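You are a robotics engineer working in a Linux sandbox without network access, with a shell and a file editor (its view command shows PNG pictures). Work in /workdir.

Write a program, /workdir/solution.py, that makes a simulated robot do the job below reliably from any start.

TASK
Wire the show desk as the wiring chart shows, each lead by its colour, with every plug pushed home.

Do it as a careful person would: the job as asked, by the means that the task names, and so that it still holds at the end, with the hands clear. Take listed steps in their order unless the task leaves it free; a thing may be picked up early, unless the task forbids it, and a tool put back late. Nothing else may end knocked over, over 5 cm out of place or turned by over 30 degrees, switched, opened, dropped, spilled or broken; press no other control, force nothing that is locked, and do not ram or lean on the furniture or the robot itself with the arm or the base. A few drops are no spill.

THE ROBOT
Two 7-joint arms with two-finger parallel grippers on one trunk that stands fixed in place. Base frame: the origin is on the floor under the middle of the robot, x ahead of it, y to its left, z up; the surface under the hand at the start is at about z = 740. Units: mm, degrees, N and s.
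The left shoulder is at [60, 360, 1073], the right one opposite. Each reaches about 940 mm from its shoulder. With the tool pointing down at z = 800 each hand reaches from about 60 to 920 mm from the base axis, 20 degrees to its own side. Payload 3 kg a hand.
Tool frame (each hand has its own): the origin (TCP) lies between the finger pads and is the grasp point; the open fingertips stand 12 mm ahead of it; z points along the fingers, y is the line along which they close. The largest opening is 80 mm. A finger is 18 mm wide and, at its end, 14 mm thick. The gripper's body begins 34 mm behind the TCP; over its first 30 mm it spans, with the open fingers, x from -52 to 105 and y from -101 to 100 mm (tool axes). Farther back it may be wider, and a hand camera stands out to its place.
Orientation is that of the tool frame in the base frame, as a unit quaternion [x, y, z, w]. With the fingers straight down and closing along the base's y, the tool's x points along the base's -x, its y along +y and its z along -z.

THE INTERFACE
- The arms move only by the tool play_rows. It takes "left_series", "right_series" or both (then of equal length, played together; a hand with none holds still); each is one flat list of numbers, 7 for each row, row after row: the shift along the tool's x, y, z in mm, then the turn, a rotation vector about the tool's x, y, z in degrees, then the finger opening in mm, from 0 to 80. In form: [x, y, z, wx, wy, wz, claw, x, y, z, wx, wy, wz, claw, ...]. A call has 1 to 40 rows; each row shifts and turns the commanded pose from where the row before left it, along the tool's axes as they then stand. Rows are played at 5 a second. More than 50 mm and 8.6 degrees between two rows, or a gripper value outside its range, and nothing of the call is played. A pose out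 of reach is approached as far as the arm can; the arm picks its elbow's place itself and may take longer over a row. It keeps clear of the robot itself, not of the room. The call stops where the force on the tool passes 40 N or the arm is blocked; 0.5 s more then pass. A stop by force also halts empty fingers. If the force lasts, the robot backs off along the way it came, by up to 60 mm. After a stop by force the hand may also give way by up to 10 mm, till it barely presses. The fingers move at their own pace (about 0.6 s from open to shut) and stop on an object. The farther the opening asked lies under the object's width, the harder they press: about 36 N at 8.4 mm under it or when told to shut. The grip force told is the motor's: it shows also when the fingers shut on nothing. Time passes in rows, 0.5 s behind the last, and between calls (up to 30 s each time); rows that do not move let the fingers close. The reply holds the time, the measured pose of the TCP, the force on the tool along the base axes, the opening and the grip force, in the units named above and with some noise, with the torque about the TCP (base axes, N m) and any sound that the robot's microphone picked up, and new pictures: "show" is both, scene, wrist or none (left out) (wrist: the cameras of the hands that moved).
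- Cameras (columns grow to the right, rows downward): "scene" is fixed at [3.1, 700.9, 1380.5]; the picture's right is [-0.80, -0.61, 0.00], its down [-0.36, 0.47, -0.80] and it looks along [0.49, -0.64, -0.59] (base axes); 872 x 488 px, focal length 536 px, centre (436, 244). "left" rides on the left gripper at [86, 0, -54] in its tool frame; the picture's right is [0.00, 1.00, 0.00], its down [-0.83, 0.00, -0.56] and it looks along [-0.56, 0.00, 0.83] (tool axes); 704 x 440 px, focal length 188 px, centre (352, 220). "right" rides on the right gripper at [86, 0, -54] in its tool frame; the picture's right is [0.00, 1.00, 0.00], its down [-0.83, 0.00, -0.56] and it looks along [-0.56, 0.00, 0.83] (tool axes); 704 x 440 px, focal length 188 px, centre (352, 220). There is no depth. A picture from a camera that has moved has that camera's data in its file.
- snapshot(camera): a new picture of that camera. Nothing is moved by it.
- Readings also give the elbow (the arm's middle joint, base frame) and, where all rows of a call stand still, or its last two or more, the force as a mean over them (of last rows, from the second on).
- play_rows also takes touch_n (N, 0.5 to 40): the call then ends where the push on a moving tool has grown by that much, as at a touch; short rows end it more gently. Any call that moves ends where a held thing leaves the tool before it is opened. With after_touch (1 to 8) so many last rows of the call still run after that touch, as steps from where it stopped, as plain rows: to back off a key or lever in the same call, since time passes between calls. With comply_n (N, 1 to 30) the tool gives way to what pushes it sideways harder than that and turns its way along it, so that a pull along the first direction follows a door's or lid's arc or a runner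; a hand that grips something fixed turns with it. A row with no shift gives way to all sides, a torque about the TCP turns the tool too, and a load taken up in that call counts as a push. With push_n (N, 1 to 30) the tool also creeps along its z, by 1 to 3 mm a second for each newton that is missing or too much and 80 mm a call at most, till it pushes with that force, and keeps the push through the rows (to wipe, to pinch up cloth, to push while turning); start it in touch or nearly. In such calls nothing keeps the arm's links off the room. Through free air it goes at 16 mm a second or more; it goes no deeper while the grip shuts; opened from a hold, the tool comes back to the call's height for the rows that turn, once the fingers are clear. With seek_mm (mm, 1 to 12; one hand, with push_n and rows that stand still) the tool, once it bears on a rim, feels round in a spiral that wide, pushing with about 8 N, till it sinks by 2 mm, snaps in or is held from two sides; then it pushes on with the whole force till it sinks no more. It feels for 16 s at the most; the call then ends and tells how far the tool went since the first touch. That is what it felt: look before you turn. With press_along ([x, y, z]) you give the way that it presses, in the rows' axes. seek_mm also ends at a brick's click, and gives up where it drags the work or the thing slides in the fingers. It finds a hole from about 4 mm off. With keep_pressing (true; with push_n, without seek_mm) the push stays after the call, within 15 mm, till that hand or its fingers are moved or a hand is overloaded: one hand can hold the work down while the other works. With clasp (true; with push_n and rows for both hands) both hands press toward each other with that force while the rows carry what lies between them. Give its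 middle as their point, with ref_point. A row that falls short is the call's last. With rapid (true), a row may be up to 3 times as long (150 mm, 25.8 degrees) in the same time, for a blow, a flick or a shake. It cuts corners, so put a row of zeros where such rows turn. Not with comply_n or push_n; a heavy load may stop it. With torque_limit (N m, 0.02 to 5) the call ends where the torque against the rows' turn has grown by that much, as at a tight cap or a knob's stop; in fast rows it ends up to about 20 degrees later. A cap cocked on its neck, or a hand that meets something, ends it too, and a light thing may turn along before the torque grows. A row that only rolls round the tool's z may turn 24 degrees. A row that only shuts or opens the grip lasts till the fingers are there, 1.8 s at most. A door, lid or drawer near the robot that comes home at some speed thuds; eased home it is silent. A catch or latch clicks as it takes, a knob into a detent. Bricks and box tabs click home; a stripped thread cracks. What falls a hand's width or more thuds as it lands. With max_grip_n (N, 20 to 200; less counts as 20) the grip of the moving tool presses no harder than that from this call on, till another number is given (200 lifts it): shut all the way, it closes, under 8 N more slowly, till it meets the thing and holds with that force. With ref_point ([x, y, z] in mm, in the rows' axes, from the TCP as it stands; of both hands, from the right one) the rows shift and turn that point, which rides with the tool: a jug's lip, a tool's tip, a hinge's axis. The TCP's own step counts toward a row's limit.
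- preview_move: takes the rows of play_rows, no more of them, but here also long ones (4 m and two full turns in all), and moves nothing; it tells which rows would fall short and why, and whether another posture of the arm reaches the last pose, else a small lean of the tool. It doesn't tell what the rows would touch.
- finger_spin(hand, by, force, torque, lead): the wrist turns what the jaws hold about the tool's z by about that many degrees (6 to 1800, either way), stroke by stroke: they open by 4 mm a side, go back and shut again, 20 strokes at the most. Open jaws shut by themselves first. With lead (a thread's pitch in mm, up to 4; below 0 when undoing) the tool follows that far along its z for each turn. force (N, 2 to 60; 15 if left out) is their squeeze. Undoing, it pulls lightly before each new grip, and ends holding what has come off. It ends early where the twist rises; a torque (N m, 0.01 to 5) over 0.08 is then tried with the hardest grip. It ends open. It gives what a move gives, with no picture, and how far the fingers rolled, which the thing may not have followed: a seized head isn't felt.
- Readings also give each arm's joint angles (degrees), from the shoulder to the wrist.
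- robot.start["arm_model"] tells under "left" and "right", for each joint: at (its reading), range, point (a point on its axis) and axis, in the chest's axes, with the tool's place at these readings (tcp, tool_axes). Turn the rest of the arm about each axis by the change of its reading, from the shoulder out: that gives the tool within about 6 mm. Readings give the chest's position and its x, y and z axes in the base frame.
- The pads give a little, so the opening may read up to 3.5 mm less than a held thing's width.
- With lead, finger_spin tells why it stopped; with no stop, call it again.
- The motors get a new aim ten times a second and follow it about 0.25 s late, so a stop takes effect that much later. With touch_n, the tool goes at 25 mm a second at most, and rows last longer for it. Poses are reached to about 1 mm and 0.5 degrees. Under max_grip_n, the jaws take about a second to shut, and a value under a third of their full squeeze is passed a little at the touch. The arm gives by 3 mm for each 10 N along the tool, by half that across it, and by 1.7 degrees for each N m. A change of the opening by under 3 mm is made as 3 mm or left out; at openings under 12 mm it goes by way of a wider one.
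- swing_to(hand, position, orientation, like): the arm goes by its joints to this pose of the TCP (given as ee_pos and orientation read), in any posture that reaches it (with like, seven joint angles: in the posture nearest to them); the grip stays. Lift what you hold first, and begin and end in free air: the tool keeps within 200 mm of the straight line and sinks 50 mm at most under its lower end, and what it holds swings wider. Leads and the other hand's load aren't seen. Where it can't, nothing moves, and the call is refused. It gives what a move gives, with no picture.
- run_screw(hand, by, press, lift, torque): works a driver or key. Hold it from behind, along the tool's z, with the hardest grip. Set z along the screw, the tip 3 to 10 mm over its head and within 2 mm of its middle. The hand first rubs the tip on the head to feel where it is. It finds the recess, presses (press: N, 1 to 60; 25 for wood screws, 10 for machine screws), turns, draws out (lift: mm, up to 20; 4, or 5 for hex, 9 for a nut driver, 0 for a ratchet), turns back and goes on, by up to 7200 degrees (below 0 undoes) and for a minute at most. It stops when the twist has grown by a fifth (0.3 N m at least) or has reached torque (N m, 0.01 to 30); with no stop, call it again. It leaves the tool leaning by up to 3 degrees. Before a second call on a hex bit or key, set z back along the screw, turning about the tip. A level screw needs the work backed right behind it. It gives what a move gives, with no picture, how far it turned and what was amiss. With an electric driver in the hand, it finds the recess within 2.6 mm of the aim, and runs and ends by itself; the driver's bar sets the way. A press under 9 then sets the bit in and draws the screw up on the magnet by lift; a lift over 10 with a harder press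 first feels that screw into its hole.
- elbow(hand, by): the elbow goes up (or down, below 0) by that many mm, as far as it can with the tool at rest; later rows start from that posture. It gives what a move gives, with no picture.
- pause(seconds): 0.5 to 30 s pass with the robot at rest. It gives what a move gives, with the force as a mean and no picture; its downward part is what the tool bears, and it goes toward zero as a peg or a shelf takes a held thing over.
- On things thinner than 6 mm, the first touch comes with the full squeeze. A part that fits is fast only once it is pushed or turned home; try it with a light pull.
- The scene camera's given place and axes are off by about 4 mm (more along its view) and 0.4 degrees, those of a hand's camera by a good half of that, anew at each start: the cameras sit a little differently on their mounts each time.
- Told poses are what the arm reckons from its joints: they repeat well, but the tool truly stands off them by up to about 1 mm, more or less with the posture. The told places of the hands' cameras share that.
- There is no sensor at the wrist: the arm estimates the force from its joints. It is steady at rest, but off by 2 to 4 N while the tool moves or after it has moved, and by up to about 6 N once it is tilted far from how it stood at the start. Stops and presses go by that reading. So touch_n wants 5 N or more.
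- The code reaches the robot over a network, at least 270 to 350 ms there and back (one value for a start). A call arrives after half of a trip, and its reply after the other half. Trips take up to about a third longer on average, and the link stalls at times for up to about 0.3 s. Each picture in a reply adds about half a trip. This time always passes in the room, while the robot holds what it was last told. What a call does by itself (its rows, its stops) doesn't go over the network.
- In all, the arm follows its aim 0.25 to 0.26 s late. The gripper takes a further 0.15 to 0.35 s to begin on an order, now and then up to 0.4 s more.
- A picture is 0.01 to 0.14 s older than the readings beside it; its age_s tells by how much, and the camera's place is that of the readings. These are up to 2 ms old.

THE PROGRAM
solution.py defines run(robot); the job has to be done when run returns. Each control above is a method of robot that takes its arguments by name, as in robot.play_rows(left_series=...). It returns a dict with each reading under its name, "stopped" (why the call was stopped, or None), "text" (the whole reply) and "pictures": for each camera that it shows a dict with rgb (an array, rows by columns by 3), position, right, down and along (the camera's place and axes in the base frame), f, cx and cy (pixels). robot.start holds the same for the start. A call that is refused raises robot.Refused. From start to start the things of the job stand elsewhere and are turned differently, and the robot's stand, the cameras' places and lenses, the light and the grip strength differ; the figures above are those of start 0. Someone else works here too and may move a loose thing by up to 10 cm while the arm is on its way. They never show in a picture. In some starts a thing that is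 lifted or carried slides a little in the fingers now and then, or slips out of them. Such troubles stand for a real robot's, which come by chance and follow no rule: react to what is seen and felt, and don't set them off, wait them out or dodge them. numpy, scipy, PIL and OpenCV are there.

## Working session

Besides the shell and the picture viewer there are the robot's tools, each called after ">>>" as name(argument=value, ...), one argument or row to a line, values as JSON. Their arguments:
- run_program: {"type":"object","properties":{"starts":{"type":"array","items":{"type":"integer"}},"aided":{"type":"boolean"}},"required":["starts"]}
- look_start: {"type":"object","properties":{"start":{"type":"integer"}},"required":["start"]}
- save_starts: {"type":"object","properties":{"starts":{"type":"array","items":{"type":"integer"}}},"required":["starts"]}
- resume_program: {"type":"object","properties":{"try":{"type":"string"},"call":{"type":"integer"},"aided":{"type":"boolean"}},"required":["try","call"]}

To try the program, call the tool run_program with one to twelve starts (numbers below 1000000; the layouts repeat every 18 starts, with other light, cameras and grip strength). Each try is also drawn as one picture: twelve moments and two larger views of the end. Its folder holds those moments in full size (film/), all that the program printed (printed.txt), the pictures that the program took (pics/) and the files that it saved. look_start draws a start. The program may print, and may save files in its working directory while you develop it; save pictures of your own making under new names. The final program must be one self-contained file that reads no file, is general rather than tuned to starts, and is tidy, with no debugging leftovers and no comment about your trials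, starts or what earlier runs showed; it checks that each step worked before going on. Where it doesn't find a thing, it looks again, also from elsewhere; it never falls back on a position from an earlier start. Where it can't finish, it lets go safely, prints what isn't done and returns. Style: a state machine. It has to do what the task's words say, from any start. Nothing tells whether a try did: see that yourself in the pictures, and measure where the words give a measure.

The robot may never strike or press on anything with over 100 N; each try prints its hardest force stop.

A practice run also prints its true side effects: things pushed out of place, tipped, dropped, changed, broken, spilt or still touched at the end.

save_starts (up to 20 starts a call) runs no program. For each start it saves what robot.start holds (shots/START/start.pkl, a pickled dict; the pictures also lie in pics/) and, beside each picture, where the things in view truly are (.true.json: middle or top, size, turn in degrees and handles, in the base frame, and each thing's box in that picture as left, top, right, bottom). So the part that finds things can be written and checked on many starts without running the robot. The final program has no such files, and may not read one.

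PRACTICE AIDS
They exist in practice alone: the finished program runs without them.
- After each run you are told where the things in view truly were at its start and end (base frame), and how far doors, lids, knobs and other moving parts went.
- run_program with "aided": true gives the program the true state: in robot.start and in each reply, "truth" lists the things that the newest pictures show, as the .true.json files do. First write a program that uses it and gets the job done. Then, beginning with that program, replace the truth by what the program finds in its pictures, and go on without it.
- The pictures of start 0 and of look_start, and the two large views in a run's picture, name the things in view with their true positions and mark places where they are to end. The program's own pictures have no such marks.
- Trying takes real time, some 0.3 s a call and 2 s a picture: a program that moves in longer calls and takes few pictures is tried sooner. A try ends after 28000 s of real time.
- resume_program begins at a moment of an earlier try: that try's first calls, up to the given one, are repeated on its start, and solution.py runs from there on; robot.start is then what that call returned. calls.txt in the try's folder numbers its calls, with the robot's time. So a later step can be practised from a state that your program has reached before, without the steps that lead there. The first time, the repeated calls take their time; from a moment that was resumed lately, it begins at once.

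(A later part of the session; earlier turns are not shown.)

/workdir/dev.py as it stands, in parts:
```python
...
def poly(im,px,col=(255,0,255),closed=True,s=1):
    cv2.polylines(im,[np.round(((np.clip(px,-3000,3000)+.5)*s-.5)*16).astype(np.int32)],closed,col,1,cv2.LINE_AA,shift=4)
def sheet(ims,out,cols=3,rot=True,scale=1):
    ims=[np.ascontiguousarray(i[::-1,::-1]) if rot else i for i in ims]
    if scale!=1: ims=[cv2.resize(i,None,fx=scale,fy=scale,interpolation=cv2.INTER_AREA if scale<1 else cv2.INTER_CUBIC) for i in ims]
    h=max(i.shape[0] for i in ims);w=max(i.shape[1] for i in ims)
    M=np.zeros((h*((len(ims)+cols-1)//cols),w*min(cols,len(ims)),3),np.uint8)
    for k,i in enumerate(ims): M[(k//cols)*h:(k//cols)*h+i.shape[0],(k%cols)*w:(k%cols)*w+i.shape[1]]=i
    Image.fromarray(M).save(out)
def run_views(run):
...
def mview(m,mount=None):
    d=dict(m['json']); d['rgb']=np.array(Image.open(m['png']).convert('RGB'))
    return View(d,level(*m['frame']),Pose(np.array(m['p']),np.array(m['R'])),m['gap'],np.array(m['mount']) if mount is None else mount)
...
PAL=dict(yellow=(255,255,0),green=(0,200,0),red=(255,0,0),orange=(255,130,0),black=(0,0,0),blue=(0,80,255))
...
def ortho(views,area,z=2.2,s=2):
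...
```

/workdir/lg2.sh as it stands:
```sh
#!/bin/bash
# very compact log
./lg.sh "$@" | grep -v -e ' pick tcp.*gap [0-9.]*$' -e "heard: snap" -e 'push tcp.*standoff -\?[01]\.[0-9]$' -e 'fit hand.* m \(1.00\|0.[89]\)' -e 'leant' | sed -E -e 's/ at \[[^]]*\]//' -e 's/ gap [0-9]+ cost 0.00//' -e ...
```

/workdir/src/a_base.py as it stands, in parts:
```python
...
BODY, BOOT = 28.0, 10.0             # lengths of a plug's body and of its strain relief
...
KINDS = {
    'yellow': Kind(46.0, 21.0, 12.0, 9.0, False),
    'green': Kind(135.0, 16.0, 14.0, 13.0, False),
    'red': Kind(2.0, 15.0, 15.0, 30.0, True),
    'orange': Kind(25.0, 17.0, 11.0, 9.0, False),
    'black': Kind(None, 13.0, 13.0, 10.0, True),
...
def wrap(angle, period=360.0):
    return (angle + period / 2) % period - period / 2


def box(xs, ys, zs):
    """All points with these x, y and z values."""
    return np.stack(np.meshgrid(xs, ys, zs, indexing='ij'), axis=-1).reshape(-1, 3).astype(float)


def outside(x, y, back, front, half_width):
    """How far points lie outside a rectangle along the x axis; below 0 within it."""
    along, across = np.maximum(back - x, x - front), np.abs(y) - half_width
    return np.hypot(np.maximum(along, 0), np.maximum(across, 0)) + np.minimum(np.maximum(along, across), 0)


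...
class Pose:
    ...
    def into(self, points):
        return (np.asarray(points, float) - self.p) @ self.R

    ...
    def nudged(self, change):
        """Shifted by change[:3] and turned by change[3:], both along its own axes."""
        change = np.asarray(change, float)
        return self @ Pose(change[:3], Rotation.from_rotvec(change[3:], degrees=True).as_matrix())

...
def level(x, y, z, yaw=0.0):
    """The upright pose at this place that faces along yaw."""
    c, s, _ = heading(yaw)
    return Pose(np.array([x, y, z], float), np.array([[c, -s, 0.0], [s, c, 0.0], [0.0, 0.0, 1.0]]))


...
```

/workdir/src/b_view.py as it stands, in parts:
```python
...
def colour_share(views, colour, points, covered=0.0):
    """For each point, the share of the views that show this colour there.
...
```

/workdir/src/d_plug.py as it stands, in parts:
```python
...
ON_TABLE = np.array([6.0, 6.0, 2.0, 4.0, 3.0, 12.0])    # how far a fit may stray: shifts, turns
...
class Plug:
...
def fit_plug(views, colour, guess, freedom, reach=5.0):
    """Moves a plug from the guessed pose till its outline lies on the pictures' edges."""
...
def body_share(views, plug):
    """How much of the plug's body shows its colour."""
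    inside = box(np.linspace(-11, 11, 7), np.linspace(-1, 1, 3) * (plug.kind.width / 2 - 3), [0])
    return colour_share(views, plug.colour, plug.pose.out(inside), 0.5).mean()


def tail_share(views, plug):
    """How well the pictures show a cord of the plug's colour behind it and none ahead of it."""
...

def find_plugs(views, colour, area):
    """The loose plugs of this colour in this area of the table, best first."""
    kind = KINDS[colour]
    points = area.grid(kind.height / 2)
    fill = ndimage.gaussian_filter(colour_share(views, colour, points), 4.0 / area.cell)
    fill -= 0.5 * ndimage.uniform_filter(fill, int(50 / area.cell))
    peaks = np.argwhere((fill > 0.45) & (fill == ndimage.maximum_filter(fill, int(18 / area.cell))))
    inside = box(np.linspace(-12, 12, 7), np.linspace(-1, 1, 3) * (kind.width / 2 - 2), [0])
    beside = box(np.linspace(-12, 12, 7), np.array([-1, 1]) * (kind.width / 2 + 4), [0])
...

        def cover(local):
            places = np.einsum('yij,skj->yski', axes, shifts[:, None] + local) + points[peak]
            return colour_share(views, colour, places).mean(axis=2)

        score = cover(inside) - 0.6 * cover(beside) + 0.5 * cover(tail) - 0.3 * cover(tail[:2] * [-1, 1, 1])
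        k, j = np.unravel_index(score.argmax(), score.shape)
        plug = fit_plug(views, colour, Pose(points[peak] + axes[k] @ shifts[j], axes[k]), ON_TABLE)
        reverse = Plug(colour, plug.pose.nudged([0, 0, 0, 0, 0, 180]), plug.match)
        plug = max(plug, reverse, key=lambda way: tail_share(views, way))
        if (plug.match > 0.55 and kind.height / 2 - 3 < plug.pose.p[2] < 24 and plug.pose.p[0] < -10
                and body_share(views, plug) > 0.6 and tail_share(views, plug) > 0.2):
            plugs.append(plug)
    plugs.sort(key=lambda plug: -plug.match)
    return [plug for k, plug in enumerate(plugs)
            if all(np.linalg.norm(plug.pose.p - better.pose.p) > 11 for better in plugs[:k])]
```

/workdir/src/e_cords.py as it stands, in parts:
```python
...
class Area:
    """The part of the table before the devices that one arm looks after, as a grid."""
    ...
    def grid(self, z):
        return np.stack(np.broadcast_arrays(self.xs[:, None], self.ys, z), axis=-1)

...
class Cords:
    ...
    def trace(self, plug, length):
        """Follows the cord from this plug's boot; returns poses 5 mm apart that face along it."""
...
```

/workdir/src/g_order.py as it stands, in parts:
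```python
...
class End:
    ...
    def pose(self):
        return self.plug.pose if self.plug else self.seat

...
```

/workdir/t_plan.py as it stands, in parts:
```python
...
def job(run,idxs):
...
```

View /workdir/v/a.png

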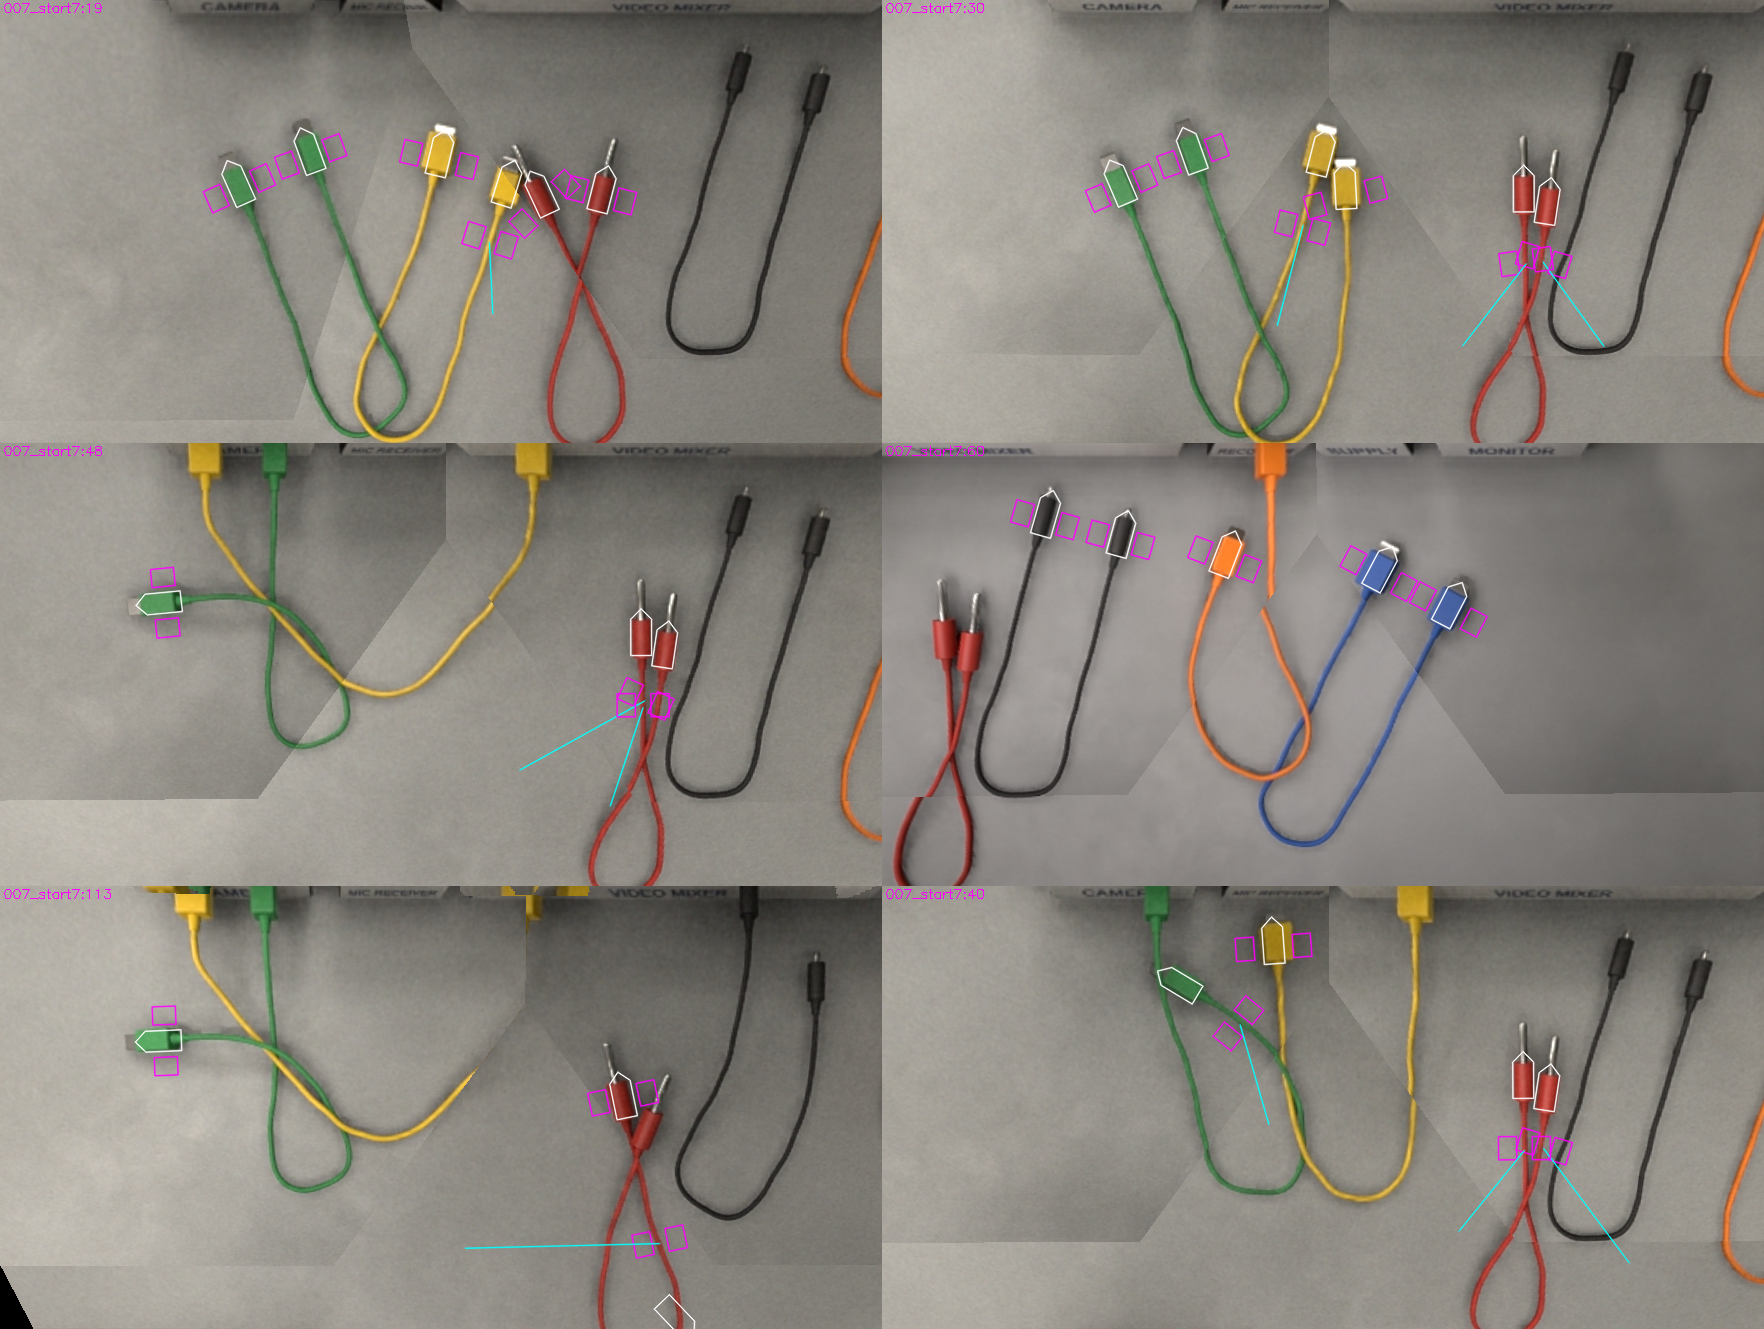

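```bash
cd /workdir && cat > t5.py <<'E'
import dev
from dev import *
f0=dev.fit_plug
def fp(views,colour,guess,*a,**k):
    r=f0(views,colour,guess,*a,**k); rev=Plug(colour,r.pose.nudged([0,0,0,0,0,180]))
    print('  ',guess.p,round(guess.yaw),'->',r.pose.p,round(r.pose.yaw),'m %.2f body %.2f tail %.2f/%.2f'%(r.match,body_share(views,r),tail_share(views,r),tail_share(views,rev))); return r
dev.fit_plug=fp
run,col=sys.argv[1],sys.argv[2]
V=run_views(run)
for i in map(int,sys.argv[3:]):
    print(i); views=[mview(m) for m in V[i:i+3]]
    print([(p.pose.p,round(p.pose.yaw)) for p in find_plugs(views,col,Area(1 if V[i]['hand']=='left' else -1))])
E
python3 t5.py 007_start7 red 88 113 94
```

```text
88
   [-152.9   79.1    7.5] 18 -> [-154.1   79.    10.7] 11 m 0.87 body 1.00 tail 1.00/-0.50
   [-184.6   67.9    7.5] -162 -> [-175.2   68.     8.6] -164 m 0.48 body 0.92 tail 0.69/-0.05
   [-207.5   69.4    7.5] 168 -> [-216.5   71.5    8.8] 161 m 0.41 body 0.58 tail 0.79/-0.23
   [-321.    38.2    7.5] -24 -> [-318.9   33.8    7.5] 0 m 0.38 body 0.33 tail 0.00/0.00
   [-267.    96.     7.5] 0 -> [-255.8   94.7    1.3] -13 m 0.33 body 0.19 tail -0.01/0.01
   [-306.8   99.9    7.5] 168 -> [-308.8  103.3    6.9] 175 m 0.41 body 0.33 tail 0.19/-0.10
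   [-261.8   58.7    7.5] 30 -> [-256.8   61.9    1.5] 20 m 0.42 body 0.16 tail -0.08/0.26
[(array([-154.1,   79. ,   10.7]), 11)]
113
   [-152.9   79.4    7.5] 12 -> [-154.3   78.7   10.1] 12 m 0.92 body 1.00 tail 1.00/-0.49
   [-184.4   68.     7.5] -168 -> [-177.7   67.8    6.4] -161 m 0.40 body 0.93 tail 0.86/-0.24
   [-204.2   69.4    7.5] 174 -> [-211.5   69.6    7. ] 167 m 0.37 body 0.67 tail 0.97/-0.44
   [-324.    38.6    7.5] -174 -> [-325.7   41.7    7.3] -170 m 0.33 body 0.47 tail 0.27/-0.14
[(array([-154.3,   78.7,   10.1]), 12)]
94
   [-152.9   79.4    7.5] 12 -> [-154.1   78.8   10. ] 12 m 0.92 body 1.00 tail 1.00/-0.50
   [-174.6   58.5    7.5] -24 -> [-175.1   59.9    8. ] -24 m 0.78 body 1.00 tail 0.99/-0.48
   [-204.2   69.4    7.5] 174 -> [-211.6   69.9    6.5] 166 m 0.39 body 0.67 tail 0.94/-0.37
   [-327.    38.3    7.5] -174 -> [-328.4   40.4    7.1] -169 m 0.26 body 0.51 tail 0.30/-0.15
   [-330.    96.     7.5] 180 -> [-333.7   92.9    7.5] -169 m 0.40 body 0.50 tail 0.96/-0.42
[(array([-154.1,   78.8,   10. ]), 12), (array([-175.1,   59.9,    8. ]), -24)]
```

```bash
cd /workdir && python3 - <<'E'
s=open('src/d_plug.py').read()
a=s.index("def find_plugs"); b=s.index("        reverse = Plug(colour")
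s=s[:a]+'''def plug_template(kind, yaw, cell):
    """Weights for a map seen from above that favour a body with a cord behind it and nothing around it."""
    steps = np.arange(-40.0, 41.0, cell)
    x, y, _ = level(0, 0, 0, yaw).into(box(steps, steps, [0])).T
    parts = ((1.0, outside(x, y, -12, 12, kind.width / 2 - 2)),
             (-0.6, outside(x, np.abs(y) - kind.width / 2 - 4, -12, 12, 0)),
             (0.5, outside(x, y, -37, -17, 0)), (-0.3, outside(x, y, 17, 21, 0)))
    parts = [(weight, np.clip(1 - distance / cell, 0, 1)) for weight, distance in parts]
    return sum(weight * part / part.sum() for weight, part in parts).reshape(len(steps), -1)


def find_plugs(views, colour, area):
    """The loose plugs of this colour in this area of the table, best first."""
    kind, yaws = KINDS[colour], np.arange(0, 360, 6)
    points = area.grid(kind.height / 2)
    share = colour_share(views, colour, points)
    scores = np.array([cv2.filter2D(share, -1, plug_template(kind, yaw, area.cell)) for yaw in yaws])
    score = scores.max(axis=0)
    peaks = np.argwhere((score > 0.65) & (score == ndimage.maximum_filter(score, int(18 / area.cell))))
    plugs = []
    for row, col in sorted(peaks, key=lambda peak: -score[tuple(peak)])[:7]:
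        plug = fit_plug(views, colour, level(*points[row, col], yaws[scores[:, row, col].argmax()]), ON_TABLE)
'''+s[b:]
open('src/d_plug.py','w').write(s)
E
python3 t5.py 007_start7 red 88 113 94
cat > t_reg.py <<'E'
# regression of plug finding against the logs
from dev import *
import re
CN=dict(Y='yellow',G='green',R='red',O='orange',K='black',B='blue')
n=0
for run in sys.argv[2:]:
    V=run_views(run)
    L=[l for l in open(f'runs/{run}/log.txt') if ' survey v' in l]
    for l in L[::int(sys.argv[1])]:
        i=int(re.search(r'survey v(\d+)',l).group(1)); views=[mview(m) for m in V[i:i+3]]; A=Area(1 if V[i]['hand']=='left' else -1)
        items=re.findall(r'([A-Z])[md](\([^)]*\)|\?)',l.split('|')[0])
        for c in sorted({c for c,_ in items}):
            old=[np.array([float(x) for x in a[1:-1].split(',')]) for k,a in items if k==c and a!='?']; old=[o for o in old if o[2]<25]
            new=find_plugs(views,CN[c],A); n+=1
            same=len(old)==len(new) and all(any(np.hypot(*(p.pose.p[:2]-o[:2]))<2 and abs(wrap(p.pose.yaw-o[3]))<4 for p in new) for o in old)
            if not same: print(run,i,c,'old',old,'new',[(*p.pose.p.round().tolist(),round(p.pose.yaw),round(float(p.match),2)) for p in new])
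print(n,'checked')
E
(python3 t_reg.py 2 007_start0 007_start1 007_start2 007_start3 > /tmp/r1 &  python3 t_reg.py 2 007_start8 007_start5 007_start6 007_start4 > /tmp/r2; wait); cat /tmp/r1 /tmp/r2 | sed 's/array//g' | cut -c1-200
```

```text
88
   [-152.    78.     7.5] 12 -> [-154.1   79.    10.7] 11 m 0.87 body 1.00 tail 1.00/-0.50
   [-206.    70.     7.5] 174 -> [-215.4   70.9    8.4] 160 m 0.38 body 0.64 tail 0.83/-0.29
   [-174.    58.     7.5] -24 -> [-174.8   60.1    8.9] -23 m 0.76 body 1.00 tail 0.99/-0.47
   [-194.    70.     7.5] 150 -> [-185.9   65.9    6.9] 148 m 0.36 body 0.96 tail 0.52/-0.26
   [-248.    90.     7.5] 156 -> [-250.    93.2    1.7] 164 m 0.41 body 0.19 tail 0.06/-0.03
   [-290.    98.     7.5] 0 -> [-284.4  102.6    7.7] -9 m 0.39 body 0.33 tail -0.10/0.21
   [-324.    38.     7.5] -6 -> [-332.    34.9    8.5] -13 m 0.25 body 0.27 tail 0.00/0.00
[(array([-154.1,   79. ,   10.7]), 11), (array([-174.8,   60.1,    8.9]), -23)]
113
   [-152.    78.     7.5] 12 -> [-154.3   78.7   10.1] 12 m 0.92 body 1.00 tail 1.00/-0.49
   [-174.    58.     7.5] -24 -> [-175.2   60.     8.5] -24 m 0.78 body 1.00 tail 0.99/-0.47
   [-206.    70.     7.5] 174 -> [-214.4   70.2    7.5] 164 m 0.40 body 0.65 tail 0.92/-0.34
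   [-184.    68.     7.5] -162 -> [-182.2   68.6    5.6] -164 m 0.48 body 0.98 tail 0.79/-0.08
   [-322.    36.     7.5] -6 -> [-330.5   34.2    8.5] -13 m 0.24 body 0.30 tail 0.00/0.00
   [-310.    38.     7.5] 0 -> [-307.9   33.7    8. ] 8 m 0.42 body 0.32 tail -0.02/0.03
   [-256.    92.     7.5] 156 -> [-264.1   91.1    4.1] 158 m 0.16 body 0.43 tail 0.91/-0.45
[(array([-154.3,   78.7,   10.1]), 12), (array([-175.2,   60. ,    8.5]), -24)]
94
   [-152.    78.     7.5] 12 -> [-154.1   78.7   10. ] 12 m 0.93 body 1.00 tail 1.00/-0.50
   [-174.    58.     7.5] -24 -> [-175.1   59.9    8. ] -24 m 0.78 body 1.00 tail 0.99/-0.48
   [-206.    70.     7.5] 168 -> [-213.6   70.2    6.9] 165 m 0.40 body 0.66 tail 0.92/-0.34
   [-324.    36.     7.5] -6 -> [-333.4   34.4    8.1] -18 m 0.25 body 0.32 tail 0.00/0.00
   [-320.   100.     7.5] 6 -> [-321.5  101.7    7.8] 12 m 0.36 body 0.32 tail 0.00/0.00
   [-250.    90.     7.5] 156 -> [-259.    92.8    5.4] 164 m 0.22 body 0.41 tail 0.32/-0.02
   [-238.    88.     7.5] 150 -> [-241.3   91.3    2.3] 162 m 0.39 body 0.14 tail 0.13/-0.04
[(array([-154.1,   78.7,   10. ]), 12), (array([-175.1,   59.9,    8. ]), -24)]
007_start0 15 K old [([ -45. , -104. ,    6.5,   -7. ,    1. ]), ([ -48. , -164. ,    6.6,   -6. ,    1. ])] new [(-48.0, -164.0, 7.0, -6, 1.0), (-45.0, -104.0, 6.0, -7, 1.0), (-71.0, 102.0, 10.0, 10,
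007_start0 87 R old [([ -43. ,  247. ,   22.5, -175. ,    0.6])] new []
007_start0 93 R old [([ -40. ,  238. ,    8.4, -170. ,    0.8])] new [(-32.0, 239.0, 9.0, -170, 0.86)]
007_start1 15 K old [([-88. , -22. ,   6.8,  29. ,   1. ]), ([-63. , -77. ,   6.5,  27. ,   1. ])] new [(-88.0, -22.0, 7.0, 29, 1.0), (-63.0, -77.0, 7.0, 27, 1.0), (-77.0, -86.0, 6.0, -142, 0.7), (-13
007_start1 49 G old [([-23. , 331. ,   6.8, -35. ,   0.9])] new []
007_start1 57 K old [([-88. , -22. ,   7.1,  28. ,   1. ]), ([-63. , -77. ,   6.7,  27. ,   1. ])] new [(-88.0, -22.0, 7.0, 28, 1.0), (-63.0, -77.0, 7.0, 27, 1.0), (-75.0, -85.0, 6.0, -142, 0.69), (-1
007_start1 86 K old [([-69. , -61. ,   6.7,  14. ,   1. ])] new [(-69.0, -61.0, 7.0, 14, 1.0), (-85.0, -67.0, 5.0, -153, 0.66)]
007_start1 112 G old [([ -73.,  352.,    6., -173.,    1.])] new [(-77.0, 352.0, 7.0, -172, 0.82)]
007_start1 126 Y old [([-79. , 356. ,   7.7,  45. ,   0.7])] new []
007_start1 133 G old [([-69. , 353. ,   5.1,  20. ,   0.8])] new [(-69.0, 353.0, 5.0, 21, 0.77), (-81.0, 350.0, 12.0, 12, 0.66)]
007_start1 146 R old [] new [(-11.0, 256.0, 22.0, 10, 0.61)]
007_start1 146 Y old [] new [(-86.0, 353.0, 13.0, -131, 0.59)]
007_start1 160 G old [([-66. , 353. ,   7. ,  13. ,   0.7])] new [(-68.0, 354.0, 6.0, 28, 0.65)]
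007_start1 173 G old [([-69. , 355. ,   6.6,  34. ,   0.8])] new [(-69.0, 355.0, 6.0, 34, 0.79), (-82.0, 352.0, 7.0, -171, 0.66)]
007_start1 173 R old [] new [(-12.0, 248.0, 18.0, -160, 0.8)]
007_start2 15 K old [([-87. ,   0. ,   7. , -13. ,   0.9]), ([-99. , -59. ,   6.9, -14. ,   0.9])] new [(-87.0, 0.0, 7.0, -13, 0.93), (-99.0, -59.0, 7.0, -14, 0.89), (-287.0, 38.0, 7.0, -176, 0.65), (
007_start2 60 K old [([-87. ,   0. ,   7.2, -13. ,   0.9]), ([-99. , -59. ,   7.2, -14. ,   0.9])] new [(-100.0, -59.0, 7.0, -14, 0.92), (-87.0, 0.0, 7.0, -13, 0.91), (-116.0, -54.0, 8.0, 155, 0.6)]
007_start2 70 K old [([-86., -72.,   7.,  -8.,   1.])] new [(-86.0, -72.0, 7.0, -8, 0.98), (-193.0, 54.0, 4.0, 152, 0.63)]
007_start2 80 K old [([-86. , -72. ,   7.5,  -8. ,   1. ])] new [(-86.0, -72.0, 7.0, -8, 1.0), (-193.0, 54.0, 5.0, 153, 0.66)]
007_start3 15 K old [([-74. ,  24. ,   6.7,   7. ,   1. ]), ([-67. , -36. ,   6.6,   6. ,   1. ])] new [(-74.0, 24.0, 7.0, 7, 0.97), (-67.0, -36.0, 7.0, 6, 0.96), (-103.0, 117.0, 6.0, -15, 0.7), (-92.
007_start3 51 K old [([-74. ,  25. ,   6.5,   7. ,   1. ]), ([-68. , -35. ,   6.3,   7. ,   1. ])] new [(-68.0, -35.0, 6.0, 7, 0.98), (-74.0, 25.0, 6.0, 7, 0.97), (-83.0, -39.0, 5.0, -162, 0.65)]
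007_start3 61 K old [([-75.,  24.,   7.,   7.,   1.]), ([-68. , -36. ,   6.6,   7. ,   1. ])] new [(-75.0, 24.0, 7.0, 7, 0.97), (-68.0, -36.0, 7.0, 7, 0.97), (-80.0, -38.0, 5.0, -164, 0.59), (-93.0, 2
007_start3 71 K old [([-94. ,  15. ,   6.5,  56. ,   1. ])] new [(-94.0, 15.0, 7.0, 56, 1.0), (-102.0, 3.0, 4.0, 56, 0.55)]
152 checked
007_start8 15 K old [([-43. , -37. ,   6.9,   2. ,   1. ]), ([-40. , -97. ,   6.7,   1. ,   1. ])] new [(-40.0, -97.0, 7.0, 1, 1.0), (-43.0, -37.0, 7.0, 2, 1.0), (-106.0, 91.0, 7.0, -164, 0.88), (-89.
007_start8 23 K old [([-40. , -97. ,   6.7,   2. ,   1. ])] new [(-40.0, -97.0, 7.0, 2, 1.0), (-87.0, 97.0, 4.0, 11, 0.75), (-212.0, -108.0, 5.0, 157, 0.64)]
007_start8 33 K old [] new [(-17.0, -96.0, 6.0, 42, 0.99), (-103.0, 91.0, 7.0, -164, 0.89), (-88.0, 96.0, 5.0, 11, 0.77)]
007_start8 39 K old [([-18. , -97. ,   6.8,  44. ,   0.9])] new [(-18.0, -97.0, 7.0, 44, 0.86), (-106.0, 92.0, 7.0, -168, 0.78), (-89.0, 95.0, 5.0, 14, 0.74), (-27.0, -106.0, 4.0, -133, 0.74)]
007_start8 94 K old [] new [(-18.0, -96.0, 6.0, 44, 0.87)]
007_start8 100 K old [([-17. , -97. ,   6.4,  44. ,   0.8])] new []
007_start8 108 K old [([ -18. , -107. ,    5.8,  173. ,    0.7])] new [(-35.0, -114.0, 5.0, -134, 0.67), (-18.0, -106.0, 5.0, 176, 0.62)]
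007_start8 130 K old [([-163. , -141. ,    5.1,  -15. ,    1. ])] new [(-162.0, -140.0, 5.0, -15, 0.95), (-178.0, -135.0, 6.0, 151, 0.79)]
007_start8 137 K old [] new [(-19.0, -91.0, 6.0, 28, 0.89)]
007_start5 15 K old [([-96. ,  -1. ,   5.6, -18. ,   1. ]), ([-115. ,  -58. ,    5.8,  -19. ,    1. ])] new [(-96.0, -1.0, 6.0, -18, 0.99), (-115.0, -58.0, 6.0, -19, 0.97), (-116.0, 8.0, 7.0, 152, 0.5
007_start5 53 K old [([-95. ,  -1. ,   5.7, -22. ,   1. ]), ([-115. ,  -58. ,    5.9,  -19. ,    1. ])] new [(-95.0, -1.0, 6.0, -22, 0.98), (-115.0, -58.0, 6.0, -19, 0.96), (-132.0, -50.0, 7.0, 151, 0
007_start5 63 K old [([-101. ,  -76. ,    5.9,  -17. ,    1. ])] new [(-101.0, -76.0, 6.0, -17, 1.0), (-115.0, -70.0, 7.0, 152, 0.61)]
007_start5 73 K old [([-101. ,  -77. ,    6.1,  -17. ,    1. ])] new [(-101.0, -77.0, 6.0, -17, 1.0), (-116.0, -70.0, 7.0, 151, 0.61)]
007_start6 15 K old [([-107. ,  -50. ,    6.7,   26. ,    1. ]), ([ -84. , -105. ,    6.6,   26. ,    1. ])] new [(-107.0, -50.0, 7.0, 26, 1.0), (-84.0, -105.0, 7.0, 26, 1.0), (-119.0, -57.0, 6.0, -14
007_start6 51 K old [([-107. ,  -50. ,    6.6,   26. ,    1. ]), ([ -84. , -106. ,    6.5,   26. ,    1. ])] new [(-107.0, -50.0, 7.0, 26, 1.0), (-84.0, -106.0, 7.0, 26, 1.0), (-98.0, -114.0, 5.0, -14
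007_start6 61 K old [([ -76. , -104. ,    6.7,   -7. ,    0.9])] new [(-76.0, -104.0, 7.0, -7, 0.87), (-90.0, -104.0, 6.0, -176, 0.78)]
007_start4 15 K old [([-74. , -54. ,   6.6,   9. ,   1. ]), ([ -65. , -113. ,    6.6,    9. ,    1. ])] new [(-65.0, -113.0, 7.0, 9, 1.0), (-74.0, -54.0, 7.0, 9, 1.0), (-45.0, 80.0, 4.0, -30, 0.7), (-
007_start4 62 K old [([ -62. , -114. ,    6.7,   -8. ,    1. ])] new [(-62.0, -114.0, 7.0, -8, 1.0), (-75.0, -113.0, 5.0, -178, 0.64)]
101 checked
```

```bash
cd /workdir && python3 - <<'E'
s=open('src/d_plug.py').read()
s=s.replace('''    return [plug for k, plug in enumerate(plugs)
            if all(np.linalg.norm(plug.pose.p - better.pose.p) > 11 for better in plugs[:k])]
''','''    return [plug for k, plug in enumerate(plugs)
            if all(outside(*better.pose.into(plug.pose.p)[:2], -BODY, BODY, 0) > 8 for better in plugs[:k])]
''')
open('src/d_plug.py','w').write(s)
E
./lg2.sh 007_start1 | grep ' v[0-9]' | sed -n 2,9p; ./lg2.sh 007_start8 | grep ' v[0-9]' | sed -n 3,14p; python3 t_plan.py 007_start1:34 007_start1:49 007_start8:39 007_start8:70 007_start8:94 007_start8:15
```

```text
64.8 v18 Ym(-80,198,6.4,-3) Yd(-85,257,6.6,-7) Gm(-110,300,7.3,8) Gd(-104,358,7.0,10) Rm(-76,45,7.3,24) Rd(-101,100,7.5,24)
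103.5 v23 Ym(-80,198,6.7,-2) Yd(-85,257,6.8,-7) Gm(-111,300,7.5,8) Gd(-105,357,7.2,11) Rd(-67,126,7.8,12)
138.7 v28 Ym(-80,198,6.9,-3) Yd(-80,255,7.2,-8) Gm(-93,285,8.1,17) Rd(-67,126,8.1,12)
174.7 v33 Ym(-81,201,6.8,-29) Gm(-29,328,7.4,-36) Rd(-67,126,7.8,11)
212.5 v38 Ym(-81,200,6.9,-29) Gm(-29,328,7.7,-36)
238.8 v41 Ym(-81,201,7.1,-31) Gm(-25,328,7.8,-31)
273.2 v46 Gm? -> survey
280.9 v49 Gm(-23,331,6.8,-35,0.88)
101.3 v23 Om(-150,-46,6.5,-3) Od(-153,-106,6.5,-3,0.89) Kd(-40,-97,6.7,2) Bm(-97,-235,6.4,-15) Bd(-112,-293,6.0,-14)
136.9 v28 Om(-139,-37,8.0,43,0.87) Kd(-17,-97,7.0,43) Bm(-97,-235,6.6,-15) Bd(-112,-293,6.1,-14)
171.7 v33 Om(-119,-10,6.6,49) Kd? Bd(-111,-292,6.3,-32) -> survey
180.0 v36 Om(-119,-11,7.5,48) Kd? Bd(-111,-292,6.7,-32) -> survey
188.4 v39 Om(-119,-10,6.6,50) Kd(-18,-97,6.8,44,0.86) Bd(-110,-293,5.3,-33)
199.6 v42 Ym(-97,153,7.5,-3) Yd(-94,212,6.9,-3) Gm(-136,317,7.3,-28) Gd(-109,371,6.7,-27) Rm(-102,36,9.6,7) Rd(-110,96,9.2,7)
235.3 v47 Ym(-97,153,7.6,-3) Yd(-94,212,6.8,-3) Gm(-136,317,7.4,-27) Gd(-109,371,6.7,-27) Rd(-72,125,8.9,16)
286.2 v53 Yd(-90,213,6.5,16) Gm(-136,317,7.4,-27) Gd(-109,371,6.8,-27) Rd(-62,120,8.9,16)
321.0 v58 Yd(-90,213,6.7,16) Gm(-105,278,7.7,-26) Rd(-62,120,9.2,16)
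358.1 v63 Gm(-104,277,8.0,-26) Rd(-62,121,9.6,16)
383.6 v66 Gm(-104,277,7.9,-26) Rd(-144,158,8.0,62)
398.1 v70 Gm(-104,277,7.5,-26) Rd(-143,158,7.7,62)Traceback (most recent call last):
  File "/workdir/t_plan.py", line 40, in <module>
    run,idx=arg.split(':'); J=job(run,list(map(int,idx.split(','))))
                              ~~~^^^^^^^^^^^^^^^^^^^^^^^^^^^^^^^^^^^
  File "/workdir/t_plan.py", line 21, in job
    line=[l for l in log.split('\n') if f'survey v{i} ' in l][0]
         ~~~~~~~~~~~~~~~~~~~~~~~~~~~~~~~~~~~~~~~~~~~~~~~~~~~~^^^
IndexError: list index out of range
```

```bash
cd /workdir && python3 t_plan.py 007_start1:33 007_start1:49 007_start8:39 007_start8:63 007_start8:94 007_start8:15
```

```text
007_start1:33 Rd:3.47/0.0 Ym:4.04/0.0 Gm:4.17/X 0.1s
  tug Gm (array([-89.8, 368.1,  14.3]), array([-165.3,  288.2,   21.3]), -28, 31, 8, np.float64(1.14)) 0.6s
007_start1:49 Gm:1.00/X 0.0s
  tug Gm (array([-91.3, 362.6,  14.6]), array([-234.4,  407.8,   21.6]), -2, -2, -10, np.float64(1.32)) 0.8s
007_start8:39 Kd:3.89/X Om:4.03/X Bd:4.12/0.0 0.1s
  tug Om (array([-148. ,  -43.2,   14.3]), array([-226.4,  -27.5,   21.3]), 50, 0, 8, np.float64(1.01)) 0.8s
  tug Kd (array([ -92. , -168. ,   14.3]), array([-171.8, -173.3,   21.3]), 28, 7, 8, np.float64(1.41)) 0.7s
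007_start8:63 Rd:1.63/X Gm:1.72/0.0 0.0s
  tug Rd (array([-103.4,  105.9,   14.3]), array([-183.4,  106.4,   21.3]), 24, 7, 8, np.float64(0.18)) 0.7s
007_start8:94 Kd:3.89/X Om:4.03/X Bd:4.12/0.0 0.1s
  tug Om (array([-167.4,  -65.9,   14.6]), array([-276. ,  -83.3,   21.6]), 48, 17, -10, np.float64(1.4)) 0.8s
  tug Kd (array([ -91.8, -168.5,   14.3]), array([-199.5, -272.9,   21.3]), 36, 36, 8, np.float64(1.36)) 0.6s
007_start8:15 Km:2.01/0.0 Kd:2.38/0.0 Od:2.56/0.3 Om:2.58/0.3 Bm:2.68/0.0 Bd:2.71/0.0 0.1s
```

View /workdir/v/a.png

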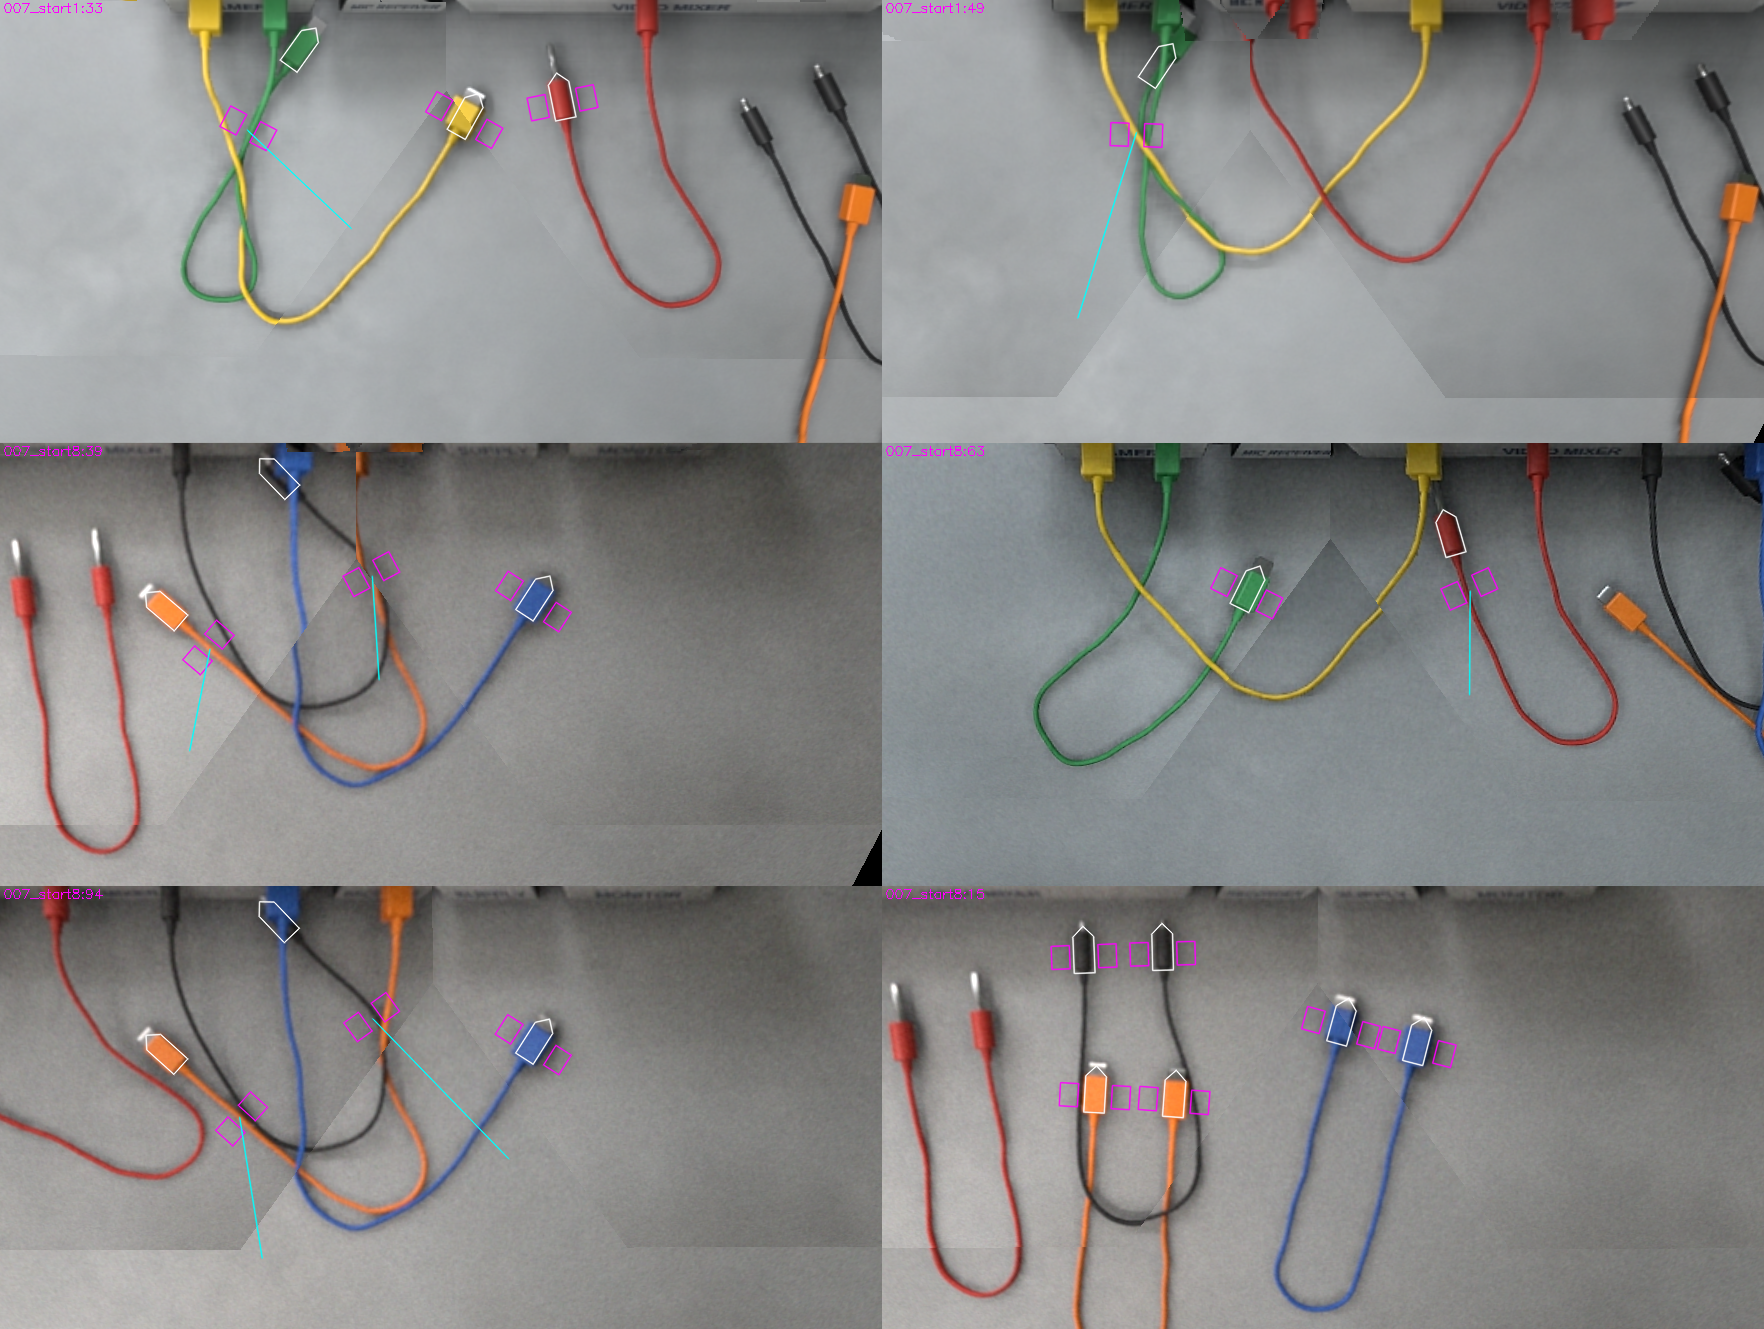

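```bash
cd /workdir && cat > t6.py <<'E'
from t_plan import *
ims=[]
for arg in sys.argv[1:]:
    run,idx=arg.split(':'); J=job(run,[int(idx)]); a=list(J.cords)[0]; C=J.cords[a]
    im,f=ortho(J.vs[a],Area(a.side),s=1.3); im2=np.full_like(im,225)
    for c,P in C.points.items():
        for p,q in zip(P,f(P)):
            col=np.array(PAL[c],float)
            if p[2]>8: col=col*.45+np.array([255,0,255])*.55 if c=='black' else col*.55
            cv2.rectangle(im2,(int(q[0])-1,int(q[1])-1),(int(q[0])+1,int(q[1])+1),col.tolist(),-1)
    for e in J.ends:
        if e.arm is a and e.plug:
            t=C.trace(e.plug,210)
            if t: poly(im,f(np.array([p.p for p in t])),(255,255,255) if e.home else (0,255,255),False)
    cv2.putText(im,arg,(3,12),0,.45,(255,0,255),1); ims+=[im,im2]
sheet(ims,'v/a.png',2,rot=False)
E
python3 t6.py 007_start8:39 007_start8:94 007_start1:49
```

```text
(no output)
```

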